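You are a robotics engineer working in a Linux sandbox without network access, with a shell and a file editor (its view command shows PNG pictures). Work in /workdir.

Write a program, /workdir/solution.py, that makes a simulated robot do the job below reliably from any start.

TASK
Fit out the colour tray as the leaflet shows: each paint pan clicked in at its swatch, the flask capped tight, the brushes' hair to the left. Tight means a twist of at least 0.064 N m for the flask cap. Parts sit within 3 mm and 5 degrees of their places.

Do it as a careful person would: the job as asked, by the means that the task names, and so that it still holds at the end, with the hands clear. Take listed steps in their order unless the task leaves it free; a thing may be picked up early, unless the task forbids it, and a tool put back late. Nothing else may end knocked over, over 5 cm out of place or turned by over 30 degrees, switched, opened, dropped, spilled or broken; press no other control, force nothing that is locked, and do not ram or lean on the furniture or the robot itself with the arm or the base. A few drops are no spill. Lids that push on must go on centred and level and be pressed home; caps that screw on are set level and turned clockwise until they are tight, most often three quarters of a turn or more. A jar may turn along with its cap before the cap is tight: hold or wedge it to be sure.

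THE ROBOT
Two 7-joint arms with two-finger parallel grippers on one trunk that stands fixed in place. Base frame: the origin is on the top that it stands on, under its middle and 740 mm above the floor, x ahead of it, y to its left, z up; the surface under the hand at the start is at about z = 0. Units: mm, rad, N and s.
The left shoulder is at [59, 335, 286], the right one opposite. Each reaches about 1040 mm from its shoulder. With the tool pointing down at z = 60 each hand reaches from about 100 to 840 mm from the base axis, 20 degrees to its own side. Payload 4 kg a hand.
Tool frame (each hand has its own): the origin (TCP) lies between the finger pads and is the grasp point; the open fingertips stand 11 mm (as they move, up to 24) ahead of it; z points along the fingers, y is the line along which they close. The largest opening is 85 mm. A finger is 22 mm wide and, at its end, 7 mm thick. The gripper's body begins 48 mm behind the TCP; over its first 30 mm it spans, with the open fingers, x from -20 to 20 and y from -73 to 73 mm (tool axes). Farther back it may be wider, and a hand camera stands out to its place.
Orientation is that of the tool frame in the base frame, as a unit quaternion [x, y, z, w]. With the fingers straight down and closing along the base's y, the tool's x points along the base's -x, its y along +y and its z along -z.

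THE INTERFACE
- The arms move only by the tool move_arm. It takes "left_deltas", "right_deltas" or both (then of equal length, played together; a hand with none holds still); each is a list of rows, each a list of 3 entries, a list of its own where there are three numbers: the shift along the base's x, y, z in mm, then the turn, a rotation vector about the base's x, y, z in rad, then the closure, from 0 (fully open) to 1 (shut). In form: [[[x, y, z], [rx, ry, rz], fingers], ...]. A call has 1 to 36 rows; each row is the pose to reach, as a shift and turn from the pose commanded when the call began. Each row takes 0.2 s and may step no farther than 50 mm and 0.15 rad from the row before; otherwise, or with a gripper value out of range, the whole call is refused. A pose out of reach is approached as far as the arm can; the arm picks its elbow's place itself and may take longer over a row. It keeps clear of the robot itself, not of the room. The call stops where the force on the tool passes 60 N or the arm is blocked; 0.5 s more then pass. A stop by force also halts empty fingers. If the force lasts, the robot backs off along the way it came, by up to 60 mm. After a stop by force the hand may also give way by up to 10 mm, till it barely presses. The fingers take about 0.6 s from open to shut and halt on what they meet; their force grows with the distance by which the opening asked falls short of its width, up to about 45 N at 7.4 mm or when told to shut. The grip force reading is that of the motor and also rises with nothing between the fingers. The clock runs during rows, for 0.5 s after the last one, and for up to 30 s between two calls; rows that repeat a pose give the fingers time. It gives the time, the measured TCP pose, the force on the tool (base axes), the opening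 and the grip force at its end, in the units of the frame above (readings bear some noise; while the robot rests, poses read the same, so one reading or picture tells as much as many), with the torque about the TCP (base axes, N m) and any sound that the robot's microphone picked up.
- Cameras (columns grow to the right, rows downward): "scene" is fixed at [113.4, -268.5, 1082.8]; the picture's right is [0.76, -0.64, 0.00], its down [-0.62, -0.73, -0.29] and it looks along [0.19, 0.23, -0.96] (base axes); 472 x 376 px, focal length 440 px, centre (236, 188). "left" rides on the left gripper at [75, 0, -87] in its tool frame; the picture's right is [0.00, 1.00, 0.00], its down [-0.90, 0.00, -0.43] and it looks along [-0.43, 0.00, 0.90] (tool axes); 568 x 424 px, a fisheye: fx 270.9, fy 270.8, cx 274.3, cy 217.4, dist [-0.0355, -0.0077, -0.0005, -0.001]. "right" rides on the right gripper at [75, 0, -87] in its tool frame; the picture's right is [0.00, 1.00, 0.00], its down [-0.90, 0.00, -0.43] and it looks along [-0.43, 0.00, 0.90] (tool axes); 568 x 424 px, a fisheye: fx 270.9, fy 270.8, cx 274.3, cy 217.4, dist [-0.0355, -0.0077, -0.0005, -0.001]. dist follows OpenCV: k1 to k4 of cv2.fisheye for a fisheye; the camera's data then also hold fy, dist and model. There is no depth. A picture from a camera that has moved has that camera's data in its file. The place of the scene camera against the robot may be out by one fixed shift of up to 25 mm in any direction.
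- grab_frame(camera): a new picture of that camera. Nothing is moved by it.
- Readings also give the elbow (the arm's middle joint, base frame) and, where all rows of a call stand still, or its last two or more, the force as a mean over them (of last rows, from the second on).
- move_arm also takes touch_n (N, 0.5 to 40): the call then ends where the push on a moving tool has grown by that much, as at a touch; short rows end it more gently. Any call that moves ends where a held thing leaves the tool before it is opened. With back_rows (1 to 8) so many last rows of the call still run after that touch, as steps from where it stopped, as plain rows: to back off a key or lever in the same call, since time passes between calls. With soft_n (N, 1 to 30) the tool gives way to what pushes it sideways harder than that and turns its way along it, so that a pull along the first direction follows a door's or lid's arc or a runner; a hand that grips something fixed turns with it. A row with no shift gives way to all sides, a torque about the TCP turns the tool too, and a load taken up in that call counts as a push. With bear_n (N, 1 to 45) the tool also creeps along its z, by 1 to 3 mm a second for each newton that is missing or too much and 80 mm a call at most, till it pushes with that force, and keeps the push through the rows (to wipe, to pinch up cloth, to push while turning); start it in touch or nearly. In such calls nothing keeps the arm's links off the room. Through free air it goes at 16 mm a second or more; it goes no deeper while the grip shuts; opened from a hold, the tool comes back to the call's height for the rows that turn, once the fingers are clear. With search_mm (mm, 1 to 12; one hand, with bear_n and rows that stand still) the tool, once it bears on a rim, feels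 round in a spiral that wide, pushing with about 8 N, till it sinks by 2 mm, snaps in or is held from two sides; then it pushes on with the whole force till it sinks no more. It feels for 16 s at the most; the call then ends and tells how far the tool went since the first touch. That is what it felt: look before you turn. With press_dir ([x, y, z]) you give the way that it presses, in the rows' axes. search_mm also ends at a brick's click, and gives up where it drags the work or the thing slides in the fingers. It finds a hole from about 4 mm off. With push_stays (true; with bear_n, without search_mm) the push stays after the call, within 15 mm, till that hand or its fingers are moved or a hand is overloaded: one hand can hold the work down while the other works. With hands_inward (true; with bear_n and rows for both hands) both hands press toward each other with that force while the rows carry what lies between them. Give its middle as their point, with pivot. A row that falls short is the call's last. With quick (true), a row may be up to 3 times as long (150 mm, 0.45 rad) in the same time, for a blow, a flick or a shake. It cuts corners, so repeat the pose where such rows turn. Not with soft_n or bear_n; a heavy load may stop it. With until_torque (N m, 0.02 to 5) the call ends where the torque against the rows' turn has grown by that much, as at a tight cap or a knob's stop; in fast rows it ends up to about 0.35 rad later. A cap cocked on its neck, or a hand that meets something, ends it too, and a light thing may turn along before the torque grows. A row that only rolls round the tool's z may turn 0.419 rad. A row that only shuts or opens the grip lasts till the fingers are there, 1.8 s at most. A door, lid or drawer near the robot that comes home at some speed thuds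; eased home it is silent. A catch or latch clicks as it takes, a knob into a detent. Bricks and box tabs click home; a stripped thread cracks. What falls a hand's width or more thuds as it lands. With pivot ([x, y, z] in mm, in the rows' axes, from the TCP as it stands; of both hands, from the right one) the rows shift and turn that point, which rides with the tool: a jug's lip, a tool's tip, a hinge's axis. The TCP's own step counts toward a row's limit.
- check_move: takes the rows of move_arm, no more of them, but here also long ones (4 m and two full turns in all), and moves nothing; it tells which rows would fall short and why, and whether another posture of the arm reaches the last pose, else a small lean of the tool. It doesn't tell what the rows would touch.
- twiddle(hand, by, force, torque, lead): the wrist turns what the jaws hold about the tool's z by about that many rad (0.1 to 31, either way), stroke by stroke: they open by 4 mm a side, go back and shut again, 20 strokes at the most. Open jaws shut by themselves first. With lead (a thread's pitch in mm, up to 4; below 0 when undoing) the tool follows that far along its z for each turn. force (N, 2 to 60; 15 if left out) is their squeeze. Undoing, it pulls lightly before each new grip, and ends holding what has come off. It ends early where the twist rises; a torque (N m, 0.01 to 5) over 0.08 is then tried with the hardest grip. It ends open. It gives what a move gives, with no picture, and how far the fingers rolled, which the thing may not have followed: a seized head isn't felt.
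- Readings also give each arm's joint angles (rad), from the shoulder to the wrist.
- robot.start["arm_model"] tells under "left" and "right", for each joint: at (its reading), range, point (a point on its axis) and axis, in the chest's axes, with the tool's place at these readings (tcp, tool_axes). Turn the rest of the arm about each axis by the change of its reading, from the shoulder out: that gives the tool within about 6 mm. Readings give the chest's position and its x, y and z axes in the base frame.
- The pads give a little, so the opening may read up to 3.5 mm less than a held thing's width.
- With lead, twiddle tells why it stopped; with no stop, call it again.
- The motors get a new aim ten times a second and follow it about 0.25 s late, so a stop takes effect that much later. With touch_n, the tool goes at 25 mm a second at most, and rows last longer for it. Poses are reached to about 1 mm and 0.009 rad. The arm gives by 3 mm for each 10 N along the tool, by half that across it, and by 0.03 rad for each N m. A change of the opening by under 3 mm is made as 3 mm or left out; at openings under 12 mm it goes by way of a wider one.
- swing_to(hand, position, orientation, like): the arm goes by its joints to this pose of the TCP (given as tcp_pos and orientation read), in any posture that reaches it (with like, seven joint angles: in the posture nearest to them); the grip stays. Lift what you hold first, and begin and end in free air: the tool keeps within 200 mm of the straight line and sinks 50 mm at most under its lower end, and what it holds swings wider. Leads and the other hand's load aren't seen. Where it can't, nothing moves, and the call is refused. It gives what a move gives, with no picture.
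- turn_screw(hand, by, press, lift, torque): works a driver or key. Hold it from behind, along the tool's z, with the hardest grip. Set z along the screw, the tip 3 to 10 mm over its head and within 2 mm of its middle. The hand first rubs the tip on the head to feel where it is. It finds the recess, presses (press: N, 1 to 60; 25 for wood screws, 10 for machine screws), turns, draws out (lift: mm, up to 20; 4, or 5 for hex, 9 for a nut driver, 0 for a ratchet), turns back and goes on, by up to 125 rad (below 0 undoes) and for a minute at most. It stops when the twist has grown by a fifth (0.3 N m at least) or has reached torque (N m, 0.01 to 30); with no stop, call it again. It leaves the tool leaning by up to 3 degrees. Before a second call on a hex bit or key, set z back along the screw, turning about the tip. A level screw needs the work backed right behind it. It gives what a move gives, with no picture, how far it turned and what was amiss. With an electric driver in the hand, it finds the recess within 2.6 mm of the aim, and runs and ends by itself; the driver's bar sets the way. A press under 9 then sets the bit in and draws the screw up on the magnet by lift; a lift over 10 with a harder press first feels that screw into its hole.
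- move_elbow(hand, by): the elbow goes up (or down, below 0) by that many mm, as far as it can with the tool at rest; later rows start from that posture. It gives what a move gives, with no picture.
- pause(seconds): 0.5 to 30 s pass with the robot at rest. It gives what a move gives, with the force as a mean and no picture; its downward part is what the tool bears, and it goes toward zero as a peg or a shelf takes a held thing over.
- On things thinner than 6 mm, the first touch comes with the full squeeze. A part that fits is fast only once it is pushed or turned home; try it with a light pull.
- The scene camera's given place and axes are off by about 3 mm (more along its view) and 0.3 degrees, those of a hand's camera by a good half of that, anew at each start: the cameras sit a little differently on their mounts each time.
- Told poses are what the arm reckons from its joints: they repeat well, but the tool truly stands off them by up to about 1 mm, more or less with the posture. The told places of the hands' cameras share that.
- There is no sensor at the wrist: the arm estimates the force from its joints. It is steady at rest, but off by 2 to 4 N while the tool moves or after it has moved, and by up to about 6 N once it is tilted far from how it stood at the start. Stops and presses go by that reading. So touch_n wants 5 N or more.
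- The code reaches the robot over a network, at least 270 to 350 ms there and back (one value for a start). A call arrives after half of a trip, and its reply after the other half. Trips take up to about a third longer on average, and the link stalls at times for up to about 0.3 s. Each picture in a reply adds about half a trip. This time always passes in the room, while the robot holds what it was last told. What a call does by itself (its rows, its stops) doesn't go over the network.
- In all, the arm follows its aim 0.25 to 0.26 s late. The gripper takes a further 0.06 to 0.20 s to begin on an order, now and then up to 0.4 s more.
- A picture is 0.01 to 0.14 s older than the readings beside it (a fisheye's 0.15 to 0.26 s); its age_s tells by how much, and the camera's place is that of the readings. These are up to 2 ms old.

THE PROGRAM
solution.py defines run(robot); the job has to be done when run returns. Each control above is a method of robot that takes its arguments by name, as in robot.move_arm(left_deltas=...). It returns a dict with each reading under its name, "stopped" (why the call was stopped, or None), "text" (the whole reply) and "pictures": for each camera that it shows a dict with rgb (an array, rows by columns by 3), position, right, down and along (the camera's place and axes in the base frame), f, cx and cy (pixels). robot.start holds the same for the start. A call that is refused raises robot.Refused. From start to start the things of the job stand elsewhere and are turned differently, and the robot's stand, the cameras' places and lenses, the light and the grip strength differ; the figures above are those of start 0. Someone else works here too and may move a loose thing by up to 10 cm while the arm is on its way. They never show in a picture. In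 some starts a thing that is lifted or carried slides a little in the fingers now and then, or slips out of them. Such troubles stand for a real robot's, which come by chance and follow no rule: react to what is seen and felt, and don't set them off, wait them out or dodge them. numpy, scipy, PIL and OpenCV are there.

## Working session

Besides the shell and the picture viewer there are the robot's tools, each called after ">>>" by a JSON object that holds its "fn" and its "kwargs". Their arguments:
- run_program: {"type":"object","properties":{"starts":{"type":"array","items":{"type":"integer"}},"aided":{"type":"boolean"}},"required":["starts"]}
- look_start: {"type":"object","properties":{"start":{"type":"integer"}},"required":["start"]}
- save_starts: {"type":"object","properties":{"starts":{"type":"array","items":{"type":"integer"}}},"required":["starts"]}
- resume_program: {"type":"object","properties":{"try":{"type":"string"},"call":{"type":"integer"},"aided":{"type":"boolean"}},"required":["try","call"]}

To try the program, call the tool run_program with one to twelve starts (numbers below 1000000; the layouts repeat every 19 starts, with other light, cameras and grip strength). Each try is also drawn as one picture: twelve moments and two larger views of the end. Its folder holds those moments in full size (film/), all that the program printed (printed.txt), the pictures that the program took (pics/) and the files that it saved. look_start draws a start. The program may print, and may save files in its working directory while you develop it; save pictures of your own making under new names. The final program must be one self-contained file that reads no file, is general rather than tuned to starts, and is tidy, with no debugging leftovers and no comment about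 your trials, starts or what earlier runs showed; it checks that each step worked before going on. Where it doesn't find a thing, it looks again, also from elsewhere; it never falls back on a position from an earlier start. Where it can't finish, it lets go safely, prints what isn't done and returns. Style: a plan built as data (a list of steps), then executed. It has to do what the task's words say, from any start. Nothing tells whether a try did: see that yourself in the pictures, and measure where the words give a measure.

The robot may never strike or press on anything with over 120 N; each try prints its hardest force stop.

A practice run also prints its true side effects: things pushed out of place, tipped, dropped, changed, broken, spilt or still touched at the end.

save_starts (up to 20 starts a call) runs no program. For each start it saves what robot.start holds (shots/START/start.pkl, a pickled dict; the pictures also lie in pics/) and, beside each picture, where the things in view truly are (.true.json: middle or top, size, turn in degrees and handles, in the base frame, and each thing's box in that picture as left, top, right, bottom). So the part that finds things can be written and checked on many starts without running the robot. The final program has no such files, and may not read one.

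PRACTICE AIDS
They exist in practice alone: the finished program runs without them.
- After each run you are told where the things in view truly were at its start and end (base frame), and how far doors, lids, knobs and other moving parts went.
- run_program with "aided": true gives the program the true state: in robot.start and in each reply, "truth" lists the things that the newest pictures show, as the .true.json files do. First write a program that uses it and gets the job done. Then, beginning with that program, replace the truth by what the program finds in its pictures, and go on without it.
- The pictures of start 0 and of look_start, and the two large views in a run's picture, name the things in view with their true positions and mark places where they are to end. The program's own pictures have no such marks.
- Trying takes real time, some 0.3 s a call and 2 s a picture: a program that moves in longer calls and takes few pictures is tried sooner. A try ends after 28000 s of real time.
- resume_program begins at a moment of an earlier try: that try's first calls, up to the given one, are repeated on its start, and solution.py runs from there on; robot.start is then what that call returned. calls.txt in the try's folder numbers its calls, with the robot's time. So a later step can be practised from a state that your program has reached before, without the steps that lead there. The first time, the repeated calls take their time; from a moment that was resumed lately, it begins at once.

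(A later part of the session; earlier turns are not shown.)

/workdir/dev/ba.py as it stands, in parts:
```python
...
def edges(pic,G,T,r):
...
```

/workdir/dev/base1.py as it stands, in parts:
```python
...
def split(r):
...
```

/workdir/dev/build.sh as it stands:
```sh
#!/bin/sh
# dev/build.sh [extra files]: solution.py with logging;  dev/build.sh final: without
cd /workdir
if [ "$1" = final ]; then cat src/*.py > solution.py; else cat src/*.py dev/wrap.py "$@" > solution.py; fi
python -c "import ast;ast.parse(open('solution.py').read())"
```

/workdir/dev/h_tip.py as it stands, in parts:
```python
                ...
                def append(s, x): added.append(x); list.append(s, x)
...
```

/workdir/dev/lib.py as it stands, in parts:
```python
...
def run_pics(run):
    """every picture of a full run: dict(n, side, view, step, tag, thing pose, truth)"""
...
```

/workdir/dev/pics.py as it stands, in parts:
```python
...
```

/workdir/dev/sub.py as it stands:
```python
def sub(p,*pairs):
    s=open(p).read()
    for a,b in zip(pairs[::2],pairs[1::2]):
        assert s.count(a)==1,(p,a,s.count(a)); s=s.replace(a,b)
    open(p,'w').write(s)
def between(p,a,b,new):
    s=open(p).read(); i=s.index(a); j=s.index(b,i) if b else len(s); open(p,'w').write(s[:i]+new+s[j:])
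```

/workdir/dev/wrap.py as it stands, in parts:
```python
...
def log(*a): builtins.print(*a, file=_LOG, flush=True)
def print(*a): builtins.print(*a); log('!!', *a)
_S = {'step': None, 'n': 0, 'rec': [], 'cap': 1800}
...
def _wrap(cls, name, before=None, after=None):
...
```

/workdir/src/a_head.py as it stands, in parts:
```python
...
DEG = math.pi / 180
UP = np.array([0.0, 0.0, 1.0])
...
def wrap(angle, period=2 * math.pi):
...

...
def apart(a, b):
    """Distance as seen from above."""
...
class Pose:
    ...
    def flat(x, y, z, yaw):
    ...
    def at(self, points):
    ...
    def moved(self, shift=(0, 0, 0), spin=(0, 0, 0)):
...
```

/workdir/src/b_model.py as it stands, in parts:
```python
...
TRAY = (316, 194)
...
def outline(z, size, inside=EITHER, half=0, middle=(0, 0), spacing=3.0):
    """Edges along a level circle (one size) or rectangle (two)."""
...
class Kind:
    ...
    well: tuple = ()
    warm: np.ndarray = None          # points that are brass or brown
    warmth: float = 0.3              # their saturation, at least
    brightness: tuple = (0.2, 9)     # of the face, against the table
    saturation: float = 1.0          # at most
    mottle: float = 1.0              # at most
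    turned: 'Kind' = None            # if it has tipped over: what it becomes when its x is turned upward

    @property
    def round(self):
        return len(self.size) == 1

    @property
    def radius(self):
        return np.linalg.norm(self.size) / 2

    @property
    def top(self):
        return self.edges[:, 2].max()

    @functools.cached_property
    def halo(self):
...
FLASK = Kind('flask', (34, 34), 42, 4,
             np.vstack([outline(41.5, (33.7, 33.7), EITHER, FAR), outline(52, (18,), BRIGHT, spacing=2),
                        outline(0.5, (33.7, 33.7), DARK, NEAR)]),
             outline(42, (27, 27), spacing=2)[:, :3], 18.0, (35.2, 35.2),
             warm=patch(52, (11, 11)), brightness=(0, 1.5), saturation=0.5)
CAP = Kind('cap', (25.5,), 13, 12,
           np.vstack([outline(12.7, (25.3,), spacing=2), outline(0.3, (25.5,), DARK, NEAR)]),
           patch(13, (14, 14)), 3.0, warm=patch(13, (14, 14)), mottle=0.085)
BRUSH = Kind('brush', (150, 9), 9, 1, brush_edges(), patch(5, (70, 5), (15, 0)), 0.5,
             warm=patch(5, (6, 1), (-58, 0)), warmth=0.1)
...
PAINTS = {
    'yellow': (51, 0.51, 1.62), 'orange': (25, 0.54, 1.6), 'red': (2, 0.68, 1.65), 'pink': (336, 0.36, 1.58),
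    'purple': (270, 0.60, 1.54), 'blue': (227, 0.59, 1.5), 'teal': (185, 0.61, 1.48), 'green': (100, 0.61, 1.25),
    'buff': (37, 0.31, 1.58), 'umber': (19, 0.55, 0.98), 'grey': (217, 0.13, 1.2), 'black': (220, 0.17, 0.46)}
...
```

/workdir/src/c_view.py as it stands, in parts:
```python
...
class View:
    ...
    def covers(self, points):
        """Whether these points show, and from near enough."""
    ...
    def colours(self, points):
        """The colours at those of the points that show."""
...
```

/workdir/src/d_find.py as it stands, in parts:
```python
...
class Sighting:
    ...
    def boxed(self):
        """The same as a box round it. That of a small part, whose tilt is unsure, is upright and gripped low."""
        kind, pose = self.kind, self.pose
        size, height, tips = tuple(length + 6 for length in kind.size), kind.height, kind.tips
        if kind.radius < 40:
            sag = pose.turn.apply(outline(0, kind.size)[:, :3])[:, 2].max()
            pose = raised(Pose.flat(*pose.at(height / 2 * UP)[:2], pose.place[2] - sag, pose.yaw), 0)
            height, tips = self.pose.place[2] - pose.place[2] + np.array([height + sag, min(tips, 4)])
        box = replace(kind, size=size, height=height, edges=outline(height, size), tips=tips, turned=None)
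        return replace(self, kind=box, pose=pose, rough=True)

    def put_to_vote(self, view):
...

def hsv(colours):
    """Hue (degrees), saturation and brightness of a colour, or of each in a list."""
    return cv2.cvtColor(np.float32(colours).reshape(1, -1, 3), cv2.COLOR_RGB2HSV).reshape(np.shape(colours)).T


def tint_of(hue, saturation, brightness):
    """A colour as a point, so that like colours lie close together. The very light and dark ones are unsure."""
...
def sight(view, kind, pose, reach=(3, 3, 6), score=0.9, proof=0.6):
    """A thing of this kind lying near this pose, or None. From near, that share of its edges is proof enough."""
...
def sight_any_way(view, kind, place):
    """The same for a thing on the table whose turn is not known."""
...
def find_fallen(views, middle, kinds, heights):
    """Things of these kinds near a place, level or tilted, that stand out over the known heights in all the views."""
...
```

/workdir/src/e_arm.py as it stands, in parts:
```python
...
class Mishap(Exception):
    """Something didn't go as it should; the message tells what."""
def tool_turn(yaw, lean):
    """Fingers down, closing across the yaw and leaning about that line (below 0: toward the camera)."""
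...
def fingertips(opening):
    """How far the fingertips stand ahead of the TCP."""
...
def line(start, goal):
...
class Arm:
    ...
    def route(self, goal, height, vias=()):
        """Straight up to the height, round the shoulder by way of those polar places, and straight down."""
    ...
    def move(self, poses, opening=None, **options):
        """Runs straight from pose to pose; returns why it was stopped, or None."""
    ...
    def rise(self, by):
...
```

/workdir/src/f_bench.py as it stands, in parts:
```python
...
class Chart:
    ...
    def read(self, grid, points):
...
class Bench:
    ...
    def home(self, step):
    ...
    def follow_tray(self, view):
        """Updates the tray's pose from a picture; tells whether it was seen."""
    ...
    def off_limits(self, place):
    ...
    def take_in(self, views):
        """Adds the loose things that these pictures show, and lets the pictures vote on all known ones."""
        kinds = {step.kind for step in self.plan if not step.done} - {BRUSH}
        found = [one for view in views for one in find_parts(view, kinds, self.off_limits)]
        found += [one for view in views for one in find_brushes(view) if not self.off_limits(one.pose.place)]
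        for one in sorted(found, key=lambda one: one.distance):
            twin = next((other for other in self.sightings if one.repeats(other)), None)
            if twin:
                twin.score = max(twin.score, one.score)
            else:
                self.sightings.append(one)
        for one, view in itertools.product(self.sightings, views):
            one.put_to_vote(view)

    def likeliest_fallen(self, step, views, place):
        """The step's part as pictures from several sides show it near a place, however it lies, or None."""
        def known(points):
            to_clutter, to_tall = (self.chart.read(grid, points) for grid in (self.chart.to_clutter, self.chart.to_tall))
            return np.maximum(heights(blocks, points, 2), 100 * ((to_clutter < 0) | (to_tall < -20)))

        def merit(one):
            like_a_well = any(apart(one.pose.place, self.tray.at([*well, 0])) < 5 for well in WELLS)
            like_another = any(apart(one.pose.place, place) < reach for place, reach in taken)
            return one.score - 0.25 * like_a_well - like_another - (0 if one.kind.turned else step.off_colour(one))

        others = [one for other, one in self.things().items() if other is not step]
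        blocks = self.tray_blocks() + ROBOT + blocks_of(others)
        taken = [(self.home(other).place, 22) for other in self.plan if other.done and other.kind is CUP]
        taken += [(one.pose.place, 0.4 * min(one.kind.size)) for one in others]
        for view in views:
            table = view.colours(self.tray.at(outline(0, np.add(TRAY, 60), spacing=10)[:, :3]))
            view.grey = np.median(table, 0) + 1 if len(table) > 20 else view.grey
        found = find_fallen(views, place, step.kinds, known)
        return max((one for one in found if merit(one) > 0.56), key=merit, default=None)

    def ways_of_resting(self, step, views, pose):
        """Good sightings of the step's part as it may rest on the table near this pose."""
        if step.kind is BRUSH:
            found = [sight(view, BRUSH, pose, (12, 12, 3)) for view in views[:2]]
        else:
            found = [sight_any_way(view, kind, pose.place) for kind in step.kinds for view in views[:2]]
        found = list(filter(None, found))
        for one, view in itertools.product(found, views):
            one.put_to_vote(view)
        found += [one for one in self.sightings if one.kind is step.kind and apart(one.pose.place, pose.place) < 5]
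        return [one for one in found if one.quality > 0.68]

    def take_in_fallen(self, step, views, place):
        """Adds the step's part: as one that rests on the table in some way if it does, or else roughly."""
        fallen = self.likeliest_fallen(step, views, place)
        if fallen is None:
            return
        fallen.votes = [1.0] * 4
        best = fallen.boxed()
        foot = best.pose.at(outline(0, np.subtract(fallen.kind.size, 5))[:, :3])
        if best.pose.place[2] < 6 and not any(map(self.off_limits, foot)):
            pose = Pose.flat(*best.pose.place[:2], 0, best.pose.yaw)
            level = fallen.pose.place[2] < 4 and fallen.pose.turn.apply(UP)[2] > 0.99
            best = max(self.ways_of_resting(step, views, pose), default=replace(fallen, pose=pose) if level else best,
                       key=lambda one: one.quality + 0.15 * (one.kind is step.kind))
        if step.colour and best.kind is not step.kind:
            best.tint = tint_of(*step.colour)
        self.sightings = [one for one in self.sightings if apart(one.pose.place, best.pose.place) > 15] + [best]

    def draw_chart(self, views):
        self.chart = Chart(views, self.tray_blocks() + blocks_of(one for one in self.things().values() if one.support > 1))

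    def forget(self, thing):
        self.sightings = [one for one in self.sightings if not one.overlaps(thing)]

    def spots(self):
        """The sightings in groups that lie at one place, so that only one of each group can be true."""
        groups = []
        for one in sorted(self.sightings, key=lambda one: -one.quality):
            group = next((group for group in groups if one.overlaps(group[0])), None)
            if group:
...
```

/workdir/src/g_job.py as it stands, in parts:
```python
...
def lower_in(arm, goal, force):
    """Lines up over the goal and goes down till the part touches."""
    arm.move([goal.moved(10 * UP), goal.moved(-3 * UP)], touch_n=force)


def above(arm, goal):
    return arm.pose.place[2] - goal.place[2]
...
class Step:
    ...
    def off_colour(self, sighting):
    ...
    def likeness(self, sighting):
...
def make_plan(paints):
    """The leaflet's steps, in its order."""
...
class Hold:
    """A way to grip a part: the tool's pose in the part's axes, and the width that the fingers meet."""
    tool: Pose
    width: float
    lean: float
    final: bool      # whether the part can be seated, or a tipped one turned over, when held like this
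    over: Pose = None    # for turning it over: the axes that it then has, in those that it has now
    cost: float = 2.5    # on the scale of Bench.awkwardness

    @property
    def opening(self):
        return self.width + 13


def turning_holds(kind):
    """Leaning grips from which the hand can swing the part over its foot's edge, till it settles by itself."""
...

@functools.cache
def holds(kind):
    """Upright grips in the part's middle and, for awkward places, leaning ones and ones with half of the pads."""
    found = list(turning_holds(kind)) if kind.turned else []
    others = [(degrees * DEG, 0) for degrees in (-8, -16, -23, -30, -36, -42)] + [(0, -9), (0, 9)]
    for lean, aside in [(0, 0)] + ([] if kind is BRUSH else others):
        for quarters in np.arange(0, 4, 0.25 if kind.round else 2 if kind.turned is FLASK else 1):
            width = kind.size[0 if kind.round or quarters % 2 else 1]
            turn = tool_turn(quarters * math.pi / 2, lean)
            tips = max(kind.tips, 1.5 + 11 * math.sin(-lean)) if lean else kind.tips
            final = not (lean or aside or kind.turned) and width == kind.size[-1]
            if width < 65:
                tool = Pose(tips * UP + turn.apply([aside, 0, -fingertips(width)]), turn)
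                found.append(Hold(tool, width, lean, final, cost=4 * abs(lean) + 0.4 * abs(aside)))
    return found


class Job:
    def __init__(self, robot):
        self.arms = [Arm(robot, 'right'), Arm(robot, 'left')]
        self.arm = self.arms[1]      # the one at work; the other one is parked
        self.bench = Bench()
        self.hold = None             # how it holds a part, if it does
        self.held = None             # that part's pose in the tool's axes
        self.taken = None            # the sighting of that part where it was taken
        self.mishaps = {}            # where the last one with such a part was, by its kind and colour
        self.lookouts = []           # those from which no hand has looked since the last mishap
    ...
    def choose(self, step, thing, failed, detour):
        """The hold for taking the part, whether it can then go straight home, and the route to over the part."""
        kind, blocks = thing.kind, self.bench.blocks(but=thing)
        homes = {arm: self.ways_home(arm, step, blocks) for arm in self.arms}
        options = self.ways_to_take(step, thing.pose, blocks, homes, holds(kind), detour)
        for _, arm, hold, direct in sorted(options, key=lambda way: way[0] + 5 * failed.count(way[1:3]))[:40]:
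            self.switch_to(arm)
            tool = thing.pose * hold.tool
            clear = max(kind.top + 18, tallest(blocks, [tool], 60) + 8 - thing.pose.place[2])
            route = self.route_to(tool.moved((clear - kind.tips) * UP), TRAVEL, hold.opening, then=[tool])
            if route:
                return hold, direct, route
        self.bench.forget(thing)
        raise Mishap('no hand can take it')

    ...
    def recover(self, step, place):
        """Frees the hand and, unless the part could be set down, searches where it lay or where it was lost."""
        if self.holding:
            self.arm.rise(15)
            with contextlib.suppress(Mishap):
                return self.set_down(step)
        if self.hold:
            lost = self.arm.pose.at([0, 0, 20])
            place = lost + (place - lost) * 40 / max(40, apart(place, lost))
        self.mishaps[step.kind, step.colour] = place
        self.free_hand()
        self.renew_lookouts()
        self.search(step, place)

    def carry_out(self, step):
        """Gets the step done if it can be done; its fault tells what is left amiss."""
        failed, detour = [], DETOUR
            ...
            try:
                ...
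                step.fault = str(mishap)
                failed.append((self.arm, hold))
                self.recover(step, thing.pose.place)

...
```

```bash
cd /workdir; awk '/== red brush/,/== blue/' runs/032_start2027/log.txt | grep -v "check\|vias" | grep "take\|sight\|fallen\|touch\|!!\|things" | cut -c1-200 | head -24; awk '/== blue brush/,/== XX/' runs/032_start2021/log.txt | grep "take\|sight\|fallen\|touch\|!!\|things" | cut -c1-200 | head -24;  awk '/== red brush/,/== blue/' runs/032_start2028/log.txt | grep "take\|sight\|fallen\|touch\|!!\|things" | cut -c1-200 | head -14
```

```text
   take [502.   20.7  11.5] -83.7 (150, 9) q0.79 4 left w 9 lean 0 direct
   sight ('[505.8  20.5  11.5] -82.9', 'share 0.83', array([55.,  7.,  0.]))
#416 798.1 l 2 {'touch_n': 12} [506.8  20.   35.9] [-263.1   -0. ] w 21.9 F [-0.3  0.1  0.3] Mz 0.01   q [29 49 -9 84  9 46 41]
!! red brush: test drop
   things red bru 431,22 q102/5; blue br 465,13 q98/7 MISSING []
   fallen 5 views at [455.5  20.1  89.8] ('[430.   24.4   1. ] -72.0', (150, 9), 9, '0.75', 'tilt 0')
   take [429.9  24.    0. ] -73.2 (150, 9) q1.05 5 left w 9 lean 0 direct
   sight ('[430.7  24.    0. ] -73.3', 'share 0.89', array([55.,  2.,  0.]))
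#445 840.9 l 2 {'touch_n': 12} [431.8  23.3  32.3] [-73.2  -0.1] w 21.9 F [ 0.1 -0.7 -0.6] Mz 0.0 stopped in row 2 (left hand): touch  q [  57   45   28   99  -30   42 -119]
!! red brush: the fingers met something on the way down
   things red bru 430,22 q103/5; blue br 465,13 q97/11 MISSING []
   fallen 5 views at [429.9  24.    0. ] ('[429.9  23.2   1. ] -72.0', (150, 9), 9, '0.78', 'tilt 0')
   take [430.3  23.7   0. ] -73.0 (150, 9) q1.06 5 right w 9 lean 0 direct
   sight ('[428.2  25.8   0. ] -73.0', 'share 0.83', array([55.,  6.,  0.]))
#470 875.8 r 2 {'touch_n': 12} [429.2  26.2  37.7] [-253.2    0.1] w 21.9 F [-0.3  0.5  0.1] Mz -0.02 stopped in row 2 (right hand): touch  q [  55   46   18   92  -19   44 -101]
!! red brush: the fingers met something on the way down
   things red bru 429,22 q102/5; blue br 465,13 q101/16 MISSING []
   fallen 5 views at [430.3  23.7   0. ] ('[428.6  24.6   1. ] -72.0', (150, 9), 9, '0.76', 'tilt 0')
   take [428.8  24.6   0. ] -73.3 (150, 9) q1.06 5 right w 9 lean 0 direct
   sight ('[430.   23.9   0. ] -73.3', 'share 0.93', array([55.,  1.,  0.]))
#492 907.7 r 2 {'touch_n': 12} [430.3  24.5  32.9] [-73.4  -0.2] w 21.9 F [-0.9  0.9  1. ] Mz 0.09 stopped in row 2 (right hand): touch  q [ 33  47 -16  91  17  43  48]
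!! red brush: the fingers met something on the way down
   things red bru 429,23 q102/5; blue br 465,13 q96/19 MISSING []
   fallen 5 views at [428.8  24.6   0. ] ('[428.8  23.8   1. ] -72.0', (150, 9), 9, '0.76', 'tilt 0')
   take [473.5 -15.8  11.5] -83.5 (150, 9) q1.09 9 right w 9 lean 0 direct
   sight ('[475.6 -16.1  11.5] -84.0', 'share 0.80', array([-45., -32.,   0.]))
#369 776.9 r 2 {'touch_n': 12} [475.5 -16.3  36. ] [-84.   -0.2] w 22.8 F [-0.1  1.1  0.1] Mz 0.13   q [36 46 -1 90  1 43 57]
!! blue brush: test drop
   things blue br 442,5 q81/4 MISSING []
   fallen 5 views at [454.9  -5.7  34.5] ('[443.7   8.1   1. ] -97.2', (150, 9), 9, '0.75', 'tilt 0')
   take [444.    7.3   0. ] -97.8 (150, 9) q1.04 5 right w 9 lean 0 direct
   sight ('[444.6   8.    0. ] -98.2', 'share 0.72', array([-45., -32.,   0.]))
#395 810.8 r 2 {'touch_n': 12} [445.7   7.7  27.9] [81.7 -0.1] w 21.6 F [-1.1 -0.2  6.9] Mz 0.14   q [  64   52   39   93  -41   50 -106]
!! blue brush: the fingers met something on the way down
   things blue br 442,5 q99/5 MISSING []
   fallen 5 views at [444.    7.3   0. ] ('[442.9   7.5   1. ] -97.2', (150, 9), 9, '0.76', 'tilt 0')
   take [442.9   7.8   0. ] -98.7 (150, 9) q1.03 5 left w 9 lean 0 direct
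   sight ('[445.    7.1   0. ] -98.0', 'share 0.81', array([-44., -32.,   0.]))
#418 842.0 l 2 {'touch_n': 12} [446.5   6.5  27.6] [82.1  0.2] w 22.8 F [ 2.  -0.1  8.5] Mz -0.01   q [42 45  3 94 -4 39 61]
!! blue brush: the fingers met something on the way down
   things blue br 443,4 q100/5 MISSING []
   fallen 5 views at [442.9   7.8   0. ] ('[443.5   6.3   1. ] -97.2', (150, 9), 9, '0.79', 'tilt 0')
   take [443.7   4.7  11.5] -100.3 (150, 9) q1.01 5 left w 9 lean 0 direct
   sight None
!! blue brush: it is not where it was seen
   things blue br 442,5 q99/5 MISSING []
   fallen 5 views at [443.7   4.7  11.5] ('[444.4   6.6   1. ] -97.2', (150, 9), 9, '0.74', 'tilt 0')
   take [442.7   5.5  11.5] -98.3 (150, 9) q0.99 5 left w 9 lean 0 direct
   take [515.3 -85.2  11.5] -91.3 (150, 9) q0.92 8 right w 9 lean 0 direct
   sight ('[514.2 -83.9  11.5] -91.8', 'share 0.80', array([55.,  6.,  0.]))
#553 964.9 r 2 {'touch_n': 12} [514.4 -84.5  35.9] [88.1  0. ] w 21.6 F [ 0.4 -0.9  2.7] Mz -0.01   q [ 42  47  24  91 -25  46 -99]
!! red brush: test drop
   things red bru 456,-40 q87/4; blue br 478,-84 q97/17 MISSING []
   fallen 5 views at [452.6 -54.9  58.4] ('[453.4 -39.3   1. ] -93.6', (150, 9), 9, '0.75', 'tilt 0')
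   take [456.2 -38.6   0. ] -92.5 (150, 9) q1.05 5 right w 9 lean 0 direct
   sight ('[456.3 -39.5   0. ] -90.4', 'share 0.57', array([55.,  1.,  0.]))
#579 1002.2 r 2 {'touch_n': 12} [458.1 -39.   40.5] [-90.6  -0.1] w 21.6 F [ 1.8  1.2 -0.1] Mz -0.1 stopped in row 2 (right hand): touch  q [ 28  44 -11  95  13  40  42]
!! red brush: the fingers met something on the way down
   things red bru 454,-40 q55/2?; blue br 478,-84 q100/22 MISSING []
   fallen 5 views at [456.2 -38.6   0. ] ('[453.6 -38.2   1. ] -93.6', (150, 9), 9, '0.73', 'tilt 0')
   take [453.6 -38.2   0. ] -93.6 (150, 9) q0.95 4 left w 9 lean 0 direct
   sight ('[454.8 -37.6   0. ] -93.9', 'share 0.96', array([55.,  6.,  0.]))
```

```bash
cd /workdir; cat > /tmp/t.py <<'E'
import subprocess,cv2,numpy as np
o=[]
for run,a,b in (('032_start2027',425,444),('032_start2021',378,394),('032_start2028',563,578)):
    subprocess.run(['python','dev/pics.py',run,str(a),str(b)]); im=cv2.imread('v/a.png'); o.append(np.vstack([im[:330,:568],im[:330,568:]]))
cv2.imwrite('v/a.png',np.hstack(o))
E
python /tmp/t.py
```

```text
(no output)
```

View /workdir/v/a.png

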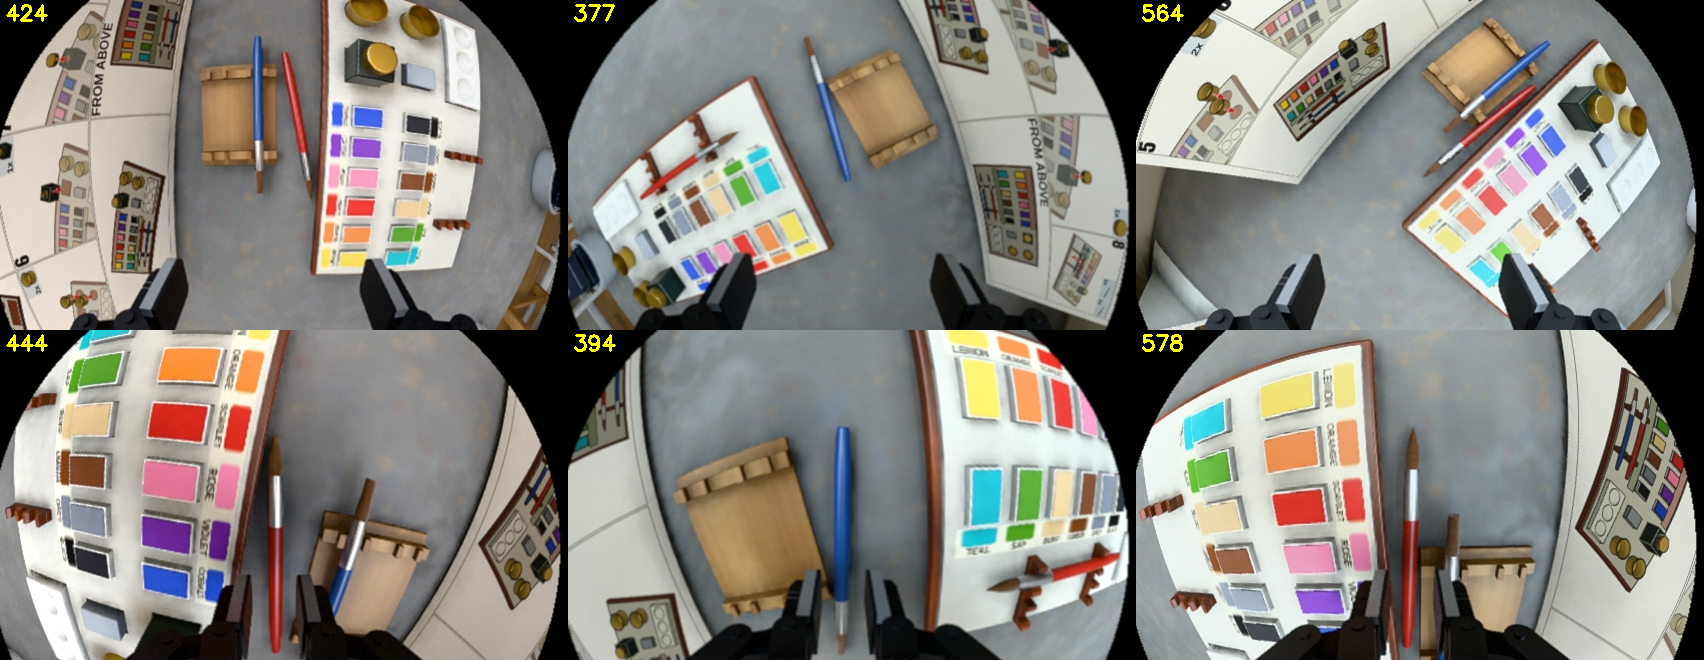

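```bash
cd /workdir; for d in runs/01[5-7]* runs/019* runs/02[1-9]* runs/03*; do [ -f $d/log.txt ] && awk -v d=$d '/^== /{s=$2" "$3} /left the tool/{match($0,/row [0-9]+/); print substr(d,6), s, substr($0,RSTART,RLENGTH)}' $d/log.txt; done | awk '{k=$3=="pan"?"pan":$2" "$3; c[k]++; r[k]=r[k]" "$NF} END{for(k in c) print k,c[k],r[k]}'; python dev/sum.py 032_start2025 032_start2028 | cut -c1-1500; awk '/== grey/,/== black/' runs/032_start2025/log.txt | grep "take\|sight\|fallen\|touch\|!!\|left the" | cut -c1-200 | head -18
```

```text
pan 26  3 12 8 3 8 24 8 6 19 8 8 7 8 10 7 13 4 6 13 3 1 14 9 3 14 1
eraser cpu 1  13
mixing tile 6  4 4 4 4 8 4
flask cpu 5  4 4 6 7 5
back cup 2  4 4
032_start2025 ['[]'] survey 52s | yellow 457s l FAIL#48:8.2 !#48 it could not be seated! look F- look F- look F- look F- look look F- look F- look F- look F- look look look look look look look look look look look look look look look look look look look look look look look look look | orange 16s r -0.0 | red 17s r 1.1 | pink 16s r 1.3 | purple 21s l 1.5 | blue 19s l S 4.0 | teal 17s l 2.2 | green 100s l STOP#366 the held thing left the tool  q [ 97  44 !#366 it slipped out of the fingers! look F l>0 look F l -0.3 | buff 181s l STOP#427 the held thing left the tool  q [ 71  28 !#427 it slipped out of the fingers! look F l>0 look F l>36 STOP#476 the held thing left the tool  q [ 26  38 !#476 it slipped out of the fingers! look F l>-32 look F l 1.2 | umber 40s l S 1.1 | grey 398s r STOP#564 the held thing left the tool  q [ 62  29 !#564 it slipped out of the fingers! look F r>0 !#583 the fingers met something on the way down! look F r>0 !#605 the fingers met something on the way down! look F r>0 !#627 the fingers met something on the way down! look F r>0 !#649 the fingers met something on the way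 down! look F r>0 !#671 the fingers met something on the way down! look F r>0 !#693 the fingers met something on the way down! look F r>0 !#715 the fingers met something on the way down! look F r>0 !#737 the fingers met something on the way down! look F r>0 !#759 the fingers met something on the way down! look F r>0 !#781 the fingers met something on the way down! look F r>0 !#803 the fin
032_start2028 ['[]'] survey 54s | yellow 29s l S 5.1 | orange 36s l>-23 l 1.4 | red 17s l S 4.1 | pink 16s l 1.2 | purple 22s l S 4.2 | blue 18s l 1.3 | teal 16s l 1.0 | green 21s l S 4.6 | buff 17s l S 3.7 | umber 22s l S 3.9 | grey 25s r 0.5 | black 211s r STOP#178 the held thing left the tool  q [  71    !#179 the fingers did not close on it! look F r !#205 test drop! look F r>0 look F l>-32 l>-32 look F l S 4.2 | eraser 21s r 0.1 | mixing tile 25s r S -0.1 | back cup 49s r STOP#342 the held thing left the tool  q [  0  23 !#342 it slipped out of the fingers! look F r -0.2 | front cup 142s look F r>-38 look F r S FAIL#430:3.8 !#430 it could not be seated! r 0.4 | flask 23s l 0.2 | flask cap 185s l !#467 test drop! look F r>36 r>-32 look F r T0.460 3.6 | red brush 421s r !#557 test drop! look F r !#579 the fingers met something on the way down! look F l !#605 the fingers met something on the way down! look F look l !#634 the fingers met something on the way down! look F look look look l !#671 the fingers met something on the way down! look F !#688 no hand can take it! look F l !#710 it is not where it was seen! look F look look r !#743 the fingers met something on the way down! look F !#759 no hand can take it! look F look r !#785 the fingers met something on the way down! look F !#801 no hand can take it! look F look r !#826 the fingers met something on the way down! look F | blue brush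 24s r -0.4 | red brush 393s look look r !#864 the fingers met something on the way down
   take [150.1 184.8   0. ] 27.1 (19, 30) q1.00 62 right w 30 lean 0 direct
   sight ('[151.8 183.9   0. ] 26.0', 'share 0.99', array([-11.,  -8.,   5.]))
#561 952.6 r 2 {'touch_n': 12} [152.7 184.6  30.7] [-154.     0.1] w 44.1 F [-0.2  0.6  1.3] Mz 0.0   q [ 79  47   0  90   0  42 -54]
#564 957.8 r 14  [241.5 -22.2  69.9] [-178.7   -0.2] w 21.1 F [ 0.6  0.5 -0.3] Mz 0.09 stopped in row 14 (right hand): the held thing left the tool  q [ 62  29   4 121  -4  29 -53]
!! grey pan: it slipped out of the fingers
   fallen 5 views at [225.3  14.3  41.1] ('[241.5 -23.9  16. ] 0.0', (19, 30), 11, '0.68', 'tilt 0')
   take [241.5 -23.9  16. ] 0.0 (25, 36) q0.91R 4 right w 36 lean 0 staged
#583 990.8 r 2 {'touch_n': 12} [241.7 -22.5  49.4] [-180.2    0.1] w 48.8 F [0.5 1.5 1.7] Mz -0.02 stopped in row 2 (right hand): touch  q [ 59  31   0 122   0  25 -59]
!! grey pan: the fingers met something on the way down
   fallen 5 views at [241.5 -23.9  16. ] ('[240.7 -23.   16. ] 0.0', (19, 30), 11, '0.64', 'tilt 0')
   take [240.7 -23.   16. ] 0.0 (25, 36) q0.88R 4 right w 36 lean 0 staged
#605 1020.9 r 2 {'touch_n': 12} [241.3 -22.2  49.3] [-179.9   -0.3] w 48.8 F [0.3 0.4 2.3] Mz 0.19 stopped in row 2 (right hand): touch  q [ 69  32  14 122 -16  27 -42]
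!! grey pan: the fingers met something on the way down
   fallen 5 views at [240.7 -23.   16. ] ('[241.6 -23.8  16. ] 0.0', (19, 30), 11, '0.70', 'tilt 0')
   take [241.6 -23.8  16. ] 0.0 (25, 36) q0.93R 4 right w 36 lean 0 staged
#627 1054.1 r 2 {'touch_n': 12} [241.9 -22.9  53.7] [-180.1    0.1] w 48.8 F [0.3 1.2 0.9] Mz 0.02 stopped in row 2 (right hand): touch  q [ 79  33  26 123 -29  30 -30]
!! grey pan: the fingers met something on the way down
   fallen 5 views at [241.6 -23.8  16. ] ('[240.8 -22.9  16. ] 0.0', (19, 30), 11, '0.67', 'tilt 0')
```

```bash
cd /workdir; awk '/== yellow/,/== orange/' runs/032_start2025/log.txt | grep -v "check\|vias" | cut -c1-220 | sed -n '5,18p'; cat > /tmp/t.py <<'E'
import subprocess,cv2,numpy as np
subprocess.run(['python','dev/pics.py','032_start2025','47','55','58','569','575','581']); im=cv2.imread('v/a.png'); cv2.imwrite('v/a.png',np.vstack([im[:330],im[424:754]]))
E
python /tmp/t.py
```

```text
   sight ('[374.  167.6   0. ] 77.4', 'share 1.00', array([34., 43., 25.]))
#43 70.5 l 2 {'touch_n': 12} [374.3 167.   29.4] [-102.5    0.1] w 43.7 F [ 0.3 -0.6 -1. ] Mz 0.05   q [ 29  34   3 124  -5  21 -99]
#44 71.7 l 1  [374.3 166.8  30.7] [-102.5    0.1] w 30.0 F [ 0.9 -0.4  1.5] Mz 0.06   q [ 29  34   3 123  -5  21 -99]
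#46 75.8 l 14  [124.   32.6  69.3] [-179.2   -0.5] w 30.0 F [ 1.3  0.1 -1.7] Mz -0.06   q [ 66  26 -14 130  13  24 -92]
#47 pic left 
   tray True share 0.96 seen 0.53 dz -0.2
   held [ 0.7  0.  30.7] -> [ 0.7  0.  30.7] part at [124.5  32.5  38.6] 0.8 tray [258.6 -21.8   0. ] 0.8
#48 78.2 l 2 {'touch_n': 8} [125.9  31.3  52.9] [-179.2    0.3] w 30.4 F [ 0.9 -2.3 -1.7] Mz 0.03 stopped in row 2 (left hand): touch  q [ 69  28 -11 131  15  21 -94]
   seat False above 8.2
!! yellow pan: it could not be seated
#49 79.3 l 1  [125.4  31.4  68.4] [-179.2    0.3] w 22.2 F [ 1.  -1.4 -1.8] Mz 0.07   q [ 68  26 -12 130  14  24 -93]
#51 84.1 l 14  [379.5 139.4  50.4] [-120.3   -0.3] w 22.2 F [ 1.4 -1.1 -1.1] Mz 0.19   q [ 30  32   0 119   0  27 -90]
#52 85.4 l 2  [379.4 139.1 110.6] [-120.3   -0.2] w 22.2 F [ 0.2 -0.2 -1.8] Mz -0.1   q [ 30  25   0 116   0  38 -90]
#54 87.3 l 3  [337.5 107.1 167.9] [-120.2    4.2] w 85.0 F [ 1.  -1.1 -0.8] Mz 0.02   q [  43   17    1  114    4   48 -104]
```

View /workdir/v/a.png

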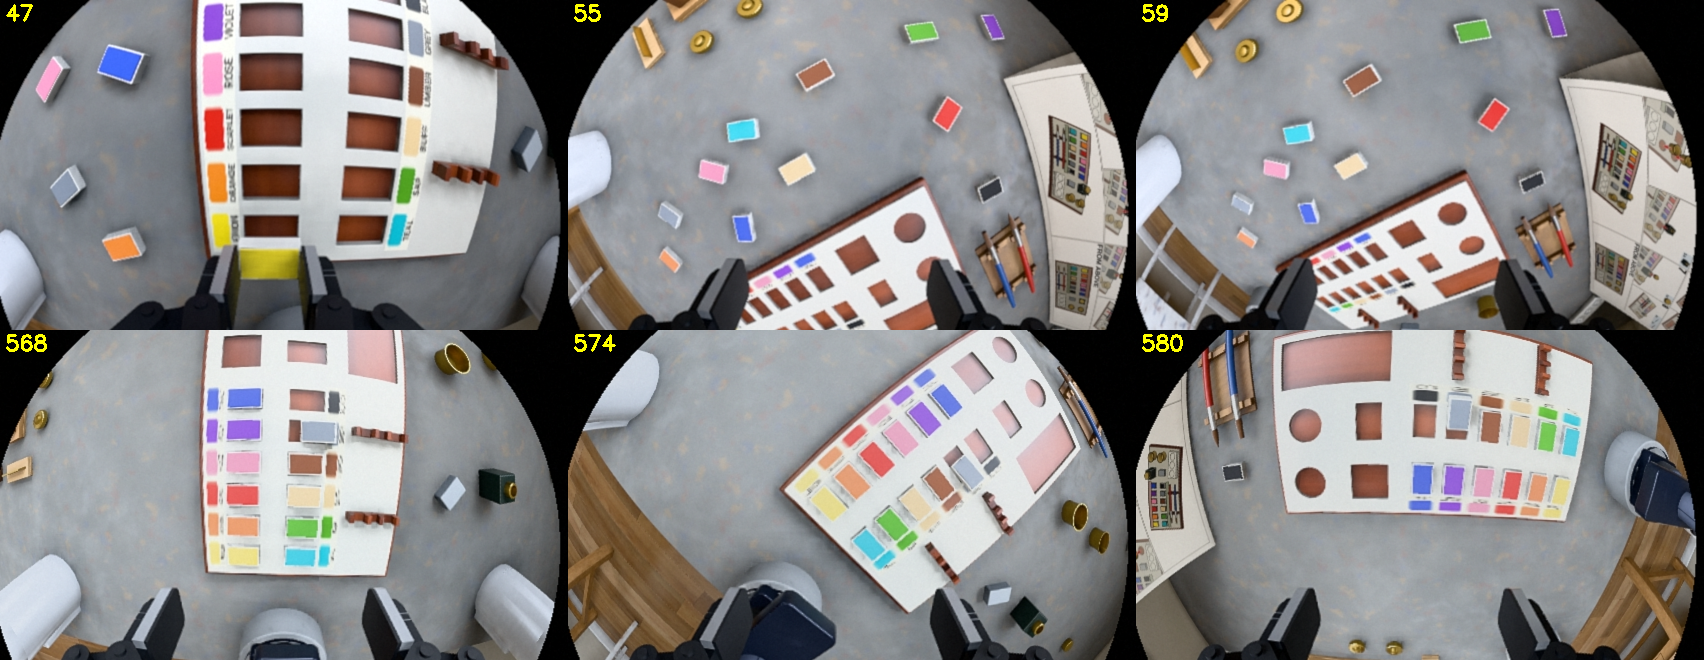

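```bash
cd /workdir; cat > dev/t52.py <<'E'
exec(open('dev/lib.py').read())
cv2.setNumThreads(1)
def searches(run):
    """(step, views, place, done steps) for each search of a run"""
    P=run_pics(run); L=open(f'runs/{run}/log.txt').read().split('\n'); out=[]; ns=[]; done=[]; step=None; seat=False
    for l in L:
        g=re.match(r'#(\d+) pic',l)
        if g: ns.append(int(g[1]))
        if l.startswith('== '): step=l[3:].split(' cpu')[0]
        if l.startswith('   seat True'): done.append(step)
        g=re.match(r'   fallen (\d+) views at \[([^]]*)\]',l)
        if g: out.append((step,[p['view'] for p in P if p['n'] in ns[-int(g[1]):]],np.array(g[2].split(),float),list(done),ns[-1]))
    return out
def tray_of(run):
    m=[l for l in open(f'runs/{run}/log.txt') if l.startswith('   mounts')][0]; t=re.findall(r'-?[\d.]+',m.split(')]')[-1])
    return Pose.flat(float(t[0]),float(t[1]),0,float(t[3])*DEG)
if __name__=='__main__':
  R={}
  for run in sys.argv[1:]:
    B=Bench(); B.tray=tray_of(run); B.plan=make_plan(list(PAINTS)); last=None
    for name,views,place,done,n in searches(run):
        if name==last or apart(place,B.tray.place)>220: continue
        last=name
        for s in B.plan: s.done=s.name in done
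        if not B.follow_tray(views[0]): continue
        for view in views:
            table = view.colours(B.tray.at(outline(0, np.add(TRAY, 60), spacing=10)[:, :3]))
            view.grey = np.median(table, 0) + 1 if len(table) > 20 else view.grey
        for s in B.plan:
            pose=B.home(s).moved(UP)
            if apart(pose.place,place)>110 or s.name==name or (s.kind is CAP and 'flask' not in done): continue
            fs=[sight(v,s.kind,pose,(2,2,4)) for v in views]
            sh=[f.share if f else 0 for f,v in zip(fs,views) if f or v.covers(pose.at(s.kind.edges[:,:3]))]
            oc=[s.off_colour(f) for f in fs if f]
            if sh: R.setdefault((s.name if s.name[:5] in('umber','black','grey ') else s.kind.name,s.done),[]).append((np.mean(sh),np.median(oc) if oc else -1))
  for k in sorted(R): print(k,' '.join('%d/%d'%(100*a,100*b) for a,b in R[k][:22]))
E
timeout 550 python dev/t52.py 032_start2027 032_start2021 032_start2025 032_start2028 031_start2025 031_start2027 031_start2028 030_start2015 030_start2014 030_start2020
```

```text
('black pan', False) 0/-100 6/79 0/-100 0/-100 0/-100 0/-100 0/-100
('brush', False) 0/-100 0/-100 0/-100 0/-100 0/-100 0/-100 0/-100 0/-100 0/-100 0/-100
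('cap', True) 74/0 76/0
('cup', False) 0/-100 0/-100 0/-100 0/-100 0/-100 0/-100 0/-100 0/-100
('cup', True) 55/0 53/0
('eraser', False) 0/-100 0/-100 0/-100 0/-100 0/-100
('eraser', True) 91/0
('flask', False) 0/-100 0/-100 0/-100 0/-100 0/-100 7/0
('flask', True) 36/0 43/0
('grey pan', False) 6/78 0/-100 6/78 6/78 0/-100 0/-100
('grey pan', True) 64/1
('pan', False) 0/-100 0/-100 77/3 7/40 7/61 0/-100 0/-100 0/-100 0/-100 0/-100 0/-100 0/-100 77/24 6/27 67/29 6/79 0/-100 0/-100 0/-100 0/-100 0/-100
('pan', True) 80/0 77/0 85/0 82/0 88/0 64/0 82/0 42/0 17/0 72/0 67/0 81/0 72/0 78/0 74/0 76/0 77/1 64/0 60/0 65/0 83/0 68/0
('tile', True) 73/0 76/0 64/0
('umber pan', False) 0/-100 0/-100 0/-100 6/2 0/-100 0/-100
('umber pan', True) 64/1
```

```bash
cd /workdir; cat > /tmp/e3.py <<'E'
exec(open('dev/sub.py').read())
between('src/f_bench.py',"    def ways_of_resting","    def draw_chart",'''    def ways_of_resting(self, step, views, pose):
        """Good sightings of the step's part as it may rest on the table near this pose."""
        if step.kind is BRUSH:
            found = [sight(view, BRUSH, pose, (12, 12, 3)) for view in views[:2]]
        else:
            found = [sight_any_way(view, kind, pose.place) for kind in step.kinds for view in views[:2]]
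        known = [one for one in self.sightings if np.linalg.norm(one.pose.place - pose.place) < 5]
        return [one for one in voted(found, views) + known if one.kind in step.kinds and one.quality > 0.68]

    def in_a_well(self, step, views):
        """The step's part if it lies in an empty well of its size, or None."""
        poses = [self.home(other).moved(UP) for other in self.plan if other.kind is step.kind and not other.done]
        found = voted([sight(view, step.kind, pose, (2, 2, 4)) for pose in poses for view in views[:2]], views)
        return max((one for one in found if one.support > 2 and step.likeness(one) > 0.8),
                   key=step.likeness, default=None)

    def anywhere(self, step, views, place):
        """The step's part as it rests on the table in some way if it does, or else roughly, or None."""
        fallen = self.likeliest_fallen(step, views, place)
        if fallen is None:
            return None
        fallen.votes = [1.0] * 4
        best = fallen.boxed()
        foot = best.pose.at(outline(0, np.subtract(fallen.kind.size, 5))[:, :3])
        if best.pose.place[2] < 6 and not any(map(self.off_limits, foot)):
            pose = Pose.flat(*best.pose.place[:2], 0, best.pose.yaw)
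            level = fallen.pose.place[2] < 4 and fallen.pose.turn.apply(UP)[2] > 0.99
            best = max(self.ways_of_resting(step, views, pose), default=replace(fallen, pose=pose) if level else best,
                       key=lambda one: one.quality + 0.15 * (one.kind is step.kind))
        return replace(best, tint=tint_of(*step.colour)) if step.colour and best.kind is not step.kind else best

    def take_in_fallen(self, step, views, place):
        for view in views:
            table = view.colours(self.tray.at(outline(0, np.add(TRAY, 60), spacing=10)[:, :3]))
            view.grey = np.median(table, 0) + 1 if len(table) > 20 else view.grey
        best = self.in_a_well(step, views) or self.anywhere(step, views, place)
        if best:
            self.sightings = [one for one in self.sightings if apart(one.pose.place, best.pose.place) > 15] + [best]

''')
sub('src/f_bench.py','''        for view in views:
            table = view.colours(self.tray.at(outline(0, np.add(TRAY, 60), spacing=10)[:, :3]))
            view.grey = np.median(table, 0) + 1 if len(table) > 20 else view.grey
        found = find_fallen(''','''        found = find_fallen(''',
'''        for one, view in itertools.product(self.sightings, views):
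            one.put_to_vote(view)
''','''        voted(self.sightings, views)
''')
sub('src/d_find.py','''def hsv(colours):''','''def voted(sightings, views):
    """Those that aren't None, after each of the pictures has voted on them."""
    sightings = list(filter(None, sightings))
    for one, view in itertools.product(sightings, views):
        one.put_to_vote(view)
    return sightings


def hsv(colours):''')
between('src/g_job.py',"@functools.cache\ndef holds","class Job",'''@functools.cache
def holds(kind):
    """Upright grips in the part's middle and, for awkward places, leaning, off-centre, high and narrow ones."""
    found = list(turning_holds(kind)) if kind.turned else []
    leans = () if kind.name == 'brush' else np.radians([-8, -16, -23, -30, -36, -42])
    offset = max(9.0, 0.28 * kind.size[0])
    styles = [*itertools.product([0], (0, -offset, offset), (0, 3), (0, 7)), *((lean, 0, 0, 0) for lean in leans)]
    for lean, aside, higher, narrower in styles:
        for quarters in np.arange(0, 4, 0.25 if kind.round else 2 if kind.turned is FLASK else 1):
            width = kind.size[0 if kind.round or quarters % 2 else 1]
            turn = tool_turn(quarters * math.pi / 2, lean)
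            tips = max(kind.tips, 1.5 + 11 * math.sin(-lean)) if lean else kind.tips + higher
            final = not (lean or aside or higher or narrower or kind.turned) and width == kind.size[-1]
            if width < 65:
                tool = Pose(tips * UP + turn.apply([aside, 0, -fingertips(width)]), turn)
                cost = 4 * abs(lean) + 3.6 * bool(aside) + higher + 0.5 * narrower
                found.append(Hold(tool, width, lean, final, cost=cost, slack=13 - narrower))
    return found


def alike(tool, other):
    """Whether the fingers stand at the same places for these two poses."""
    return apart(tool.place, other.place) < 6 and abs(wrap(tool.yaw - other.yaw, math.pi)) < 15 * DEG


''')
sub('src/g_job.py','''    final: bool      # whether the part can be seated, or a tipped one turned over, when held like this
    over: Pose = None    # for turning it over: the axes that it then has, in those that it has now
    cost: float = 2.5    # on the scale of Bench.awkwardness
''','''    final: bool          # whether the part can be seated, or a tipped one turned over, when held like this
    over: Pose = None    # for turning it over: the axes that it then has, in those that it has now
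    cost: float = 2.5    # on the scale of Bench.awkwardness
    slack: float = 13    # how much wider the fingers stand as they come down
''',"return self.width + 13","return self.width + self.slack",
'''        kind, blocks = thing.kind, self.bench.blocks(but=thing)
        homes =''','''        def cost(way):
            effort, arm, hold, _ = way
            return effort + sum(5 + 3 * (other is arm) for other, tool in failed if alike(tool, thing.pose * hold.tool))

        kind, blocks = thing.kind, self.bench.blocks(but=thing)
        homes =''',
"sorted(options, key=lambda way: way[0] + 5 * failed.count(way[1:3]))[:40]","sorted(options, key=cost)[:40]",
'''                failed.append((self.arm, hold))
''','''                failed += [(self.arm, thing.pose * hold.tool)] if hold else []
''',
'''            self.arm.rise(15)
            with contextlib''','''            self.arm.rise(15)
        if self.holding:
            with contextlib''',
'''goal.moved(-3 * UP)], touch_n=force)
''','''goal.moved(-3 * UP)], touch_n=force)
    if arm.width < arm.opening + 2:
        raise Mishap('it slipped out of the fingers')
''')
E
python /tmp/e3.py; timeout 300 python dev/t19.py 5 13 | sed 's/ via |//g' | cut -c1-900
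```

```text
5 9s+27s rows 1295 RISK21.3@[ 34 232 105] rob1:-8 tall248 clut172 skew-1 | orange(-10,280)l 36°->(360,280) | orange(360,280)l | RISK2.7@[ 96 177 110] rob1:2 tall217 clut99 skew0 | RISK2.7@[ 96 177  76] rob1:3 tall204 clut99 skew0 | pink p(96,177)r aw4.9 | blue p(156,178)r | teal p(217,229)r | green (240,286)r aw2.8 | buff p(229,167)r | umber (286,289)r aw2.2 | grey p(166,267)r 16°->(220,200) | grey p(220,200)r | black (353,159)r | eraser(198,-252)r 23°->(360,-240) | eraser(360,-240)r | mixing(295,-338)r aw2.7 | front (150,-457)r 36°->(320,-420) | front (320,-420)r | flask(12,-109)r 42° aw1.9->(340,-260) | flask(340,-260)r | flask (184,-388)r 23°->(340,-360) | flask (340,-360)r | blue b(373,-58)l
13 9s+18s rows 1149 orange(102,262)l 36°->(380,280) | orange(380,280)l | pink p(258,303)r aw2.1 | RISK6.0@[ 87 142  52] rob1:-1 tall358 clut274 skew0 | RISK3.9@[ 87 142  76] rob1:0 tall367 clut277 skew0 | blue p(87,142)r aw5.2 | teal p(316,347)l aw1.6 | grey p(234,368)l 36°->(340,340) | grey p(340,340)l | eraser(284,-356)r 8°->(140,100) | eraser(140,100)r | front (377,-359)r aw3.8 | flask(93,-43)r aw12.2 | flask (221,-220)l | red br(507,18)l | blue b(467,14)l
```

```bash
cd /workdir; cat > /tmp/e4.py <<'E'
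exec(open('dev/sub.py').read())
sub('src/g_job.py','''            effort, arm, hold, _ = way
            return effort + sum(5 + 3 * (other is arm) for other, tool in failed if alike(tool, thing.pose * hold.tool))
''','''            return way[0] + sum(4 * (same == way[1:3]) + 5 * alike(tool, thing.pose * way[2].tool)
                                for same, tool in failed)
''',"failed += [(self.arm, thing.pose * hold.tool)] if hold else []","failed += [((self.arm, hold), thing.pose * hold.tool)] if hold else []",
"offset = max(9.0, 0.28 * kind.size[0])","offset = 0.28 * kind.size[0] if kind.long else 9")
sub('src/d_find.py',"if kind.radius < 40:","if not kind.long:")
sub('src/b_model.py','''    @property
    def radius(self):''','''    @property
    def long(self):
        return self.size[0] > 80

    @property
    def radius(self):''')
E
python /tmp/e4.py; cat > dev/h_late.py <<'E'

_follow = Arm.follow
def _slip_follow(arm, route, opening=None):
    step = _S['step']
    if step and step.name in _SLIPS and arm.opening < arm.width - 2 and _S['job'].bench.off_limits(route[-1].place):
        back = _SLIPS.pop(step.name); goal = route[-1].place
        k = next((k for k, p in enumerate(route) if apart(p.place, goal) <= back and k > 1), len(route) - 2)
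        k = min(k, len(route) - 2); w = arm.width + 12
        poses = [p for leg in itertools.pairwise([arm.pose, *route[:k + 2]]) for p in line(*leg)]
        if len(poses) > 30: arm.move(poses[:-12]); poses = poses[-12:]
        rows = arm.rows(poses)
        for row in rows[arm.side + '_deltas'][-2:]: row[2] = 1 - w / 85
        arm.reply = arm.robot.move_arm(**rows); arm.opening = w
        log('   dropped'); raise Mishap('test drop')
    return _follow(arm, route, opening)
Arm.follow = _slip_follow
_wrap(Job, 'survey', lambda s: _S.update(job=s))
_SLIPS = {}
_real_run = _run
def _run(robot):
    import os
    n = int(os.getcwd().split('start')[-1]); rng = np.random.default_rng(n)
    for s in make_plan(list(PAINTS)):
        if rng.random() < 0.55: _SLIPS[s.name] = rng.uniform(20, 120)
    log('   cases', _SLIPS); _S['cap'] = 2600
    _real_run(robot)
E
dev/build.sh dev/h_late.py
```

```text
(no output)
```

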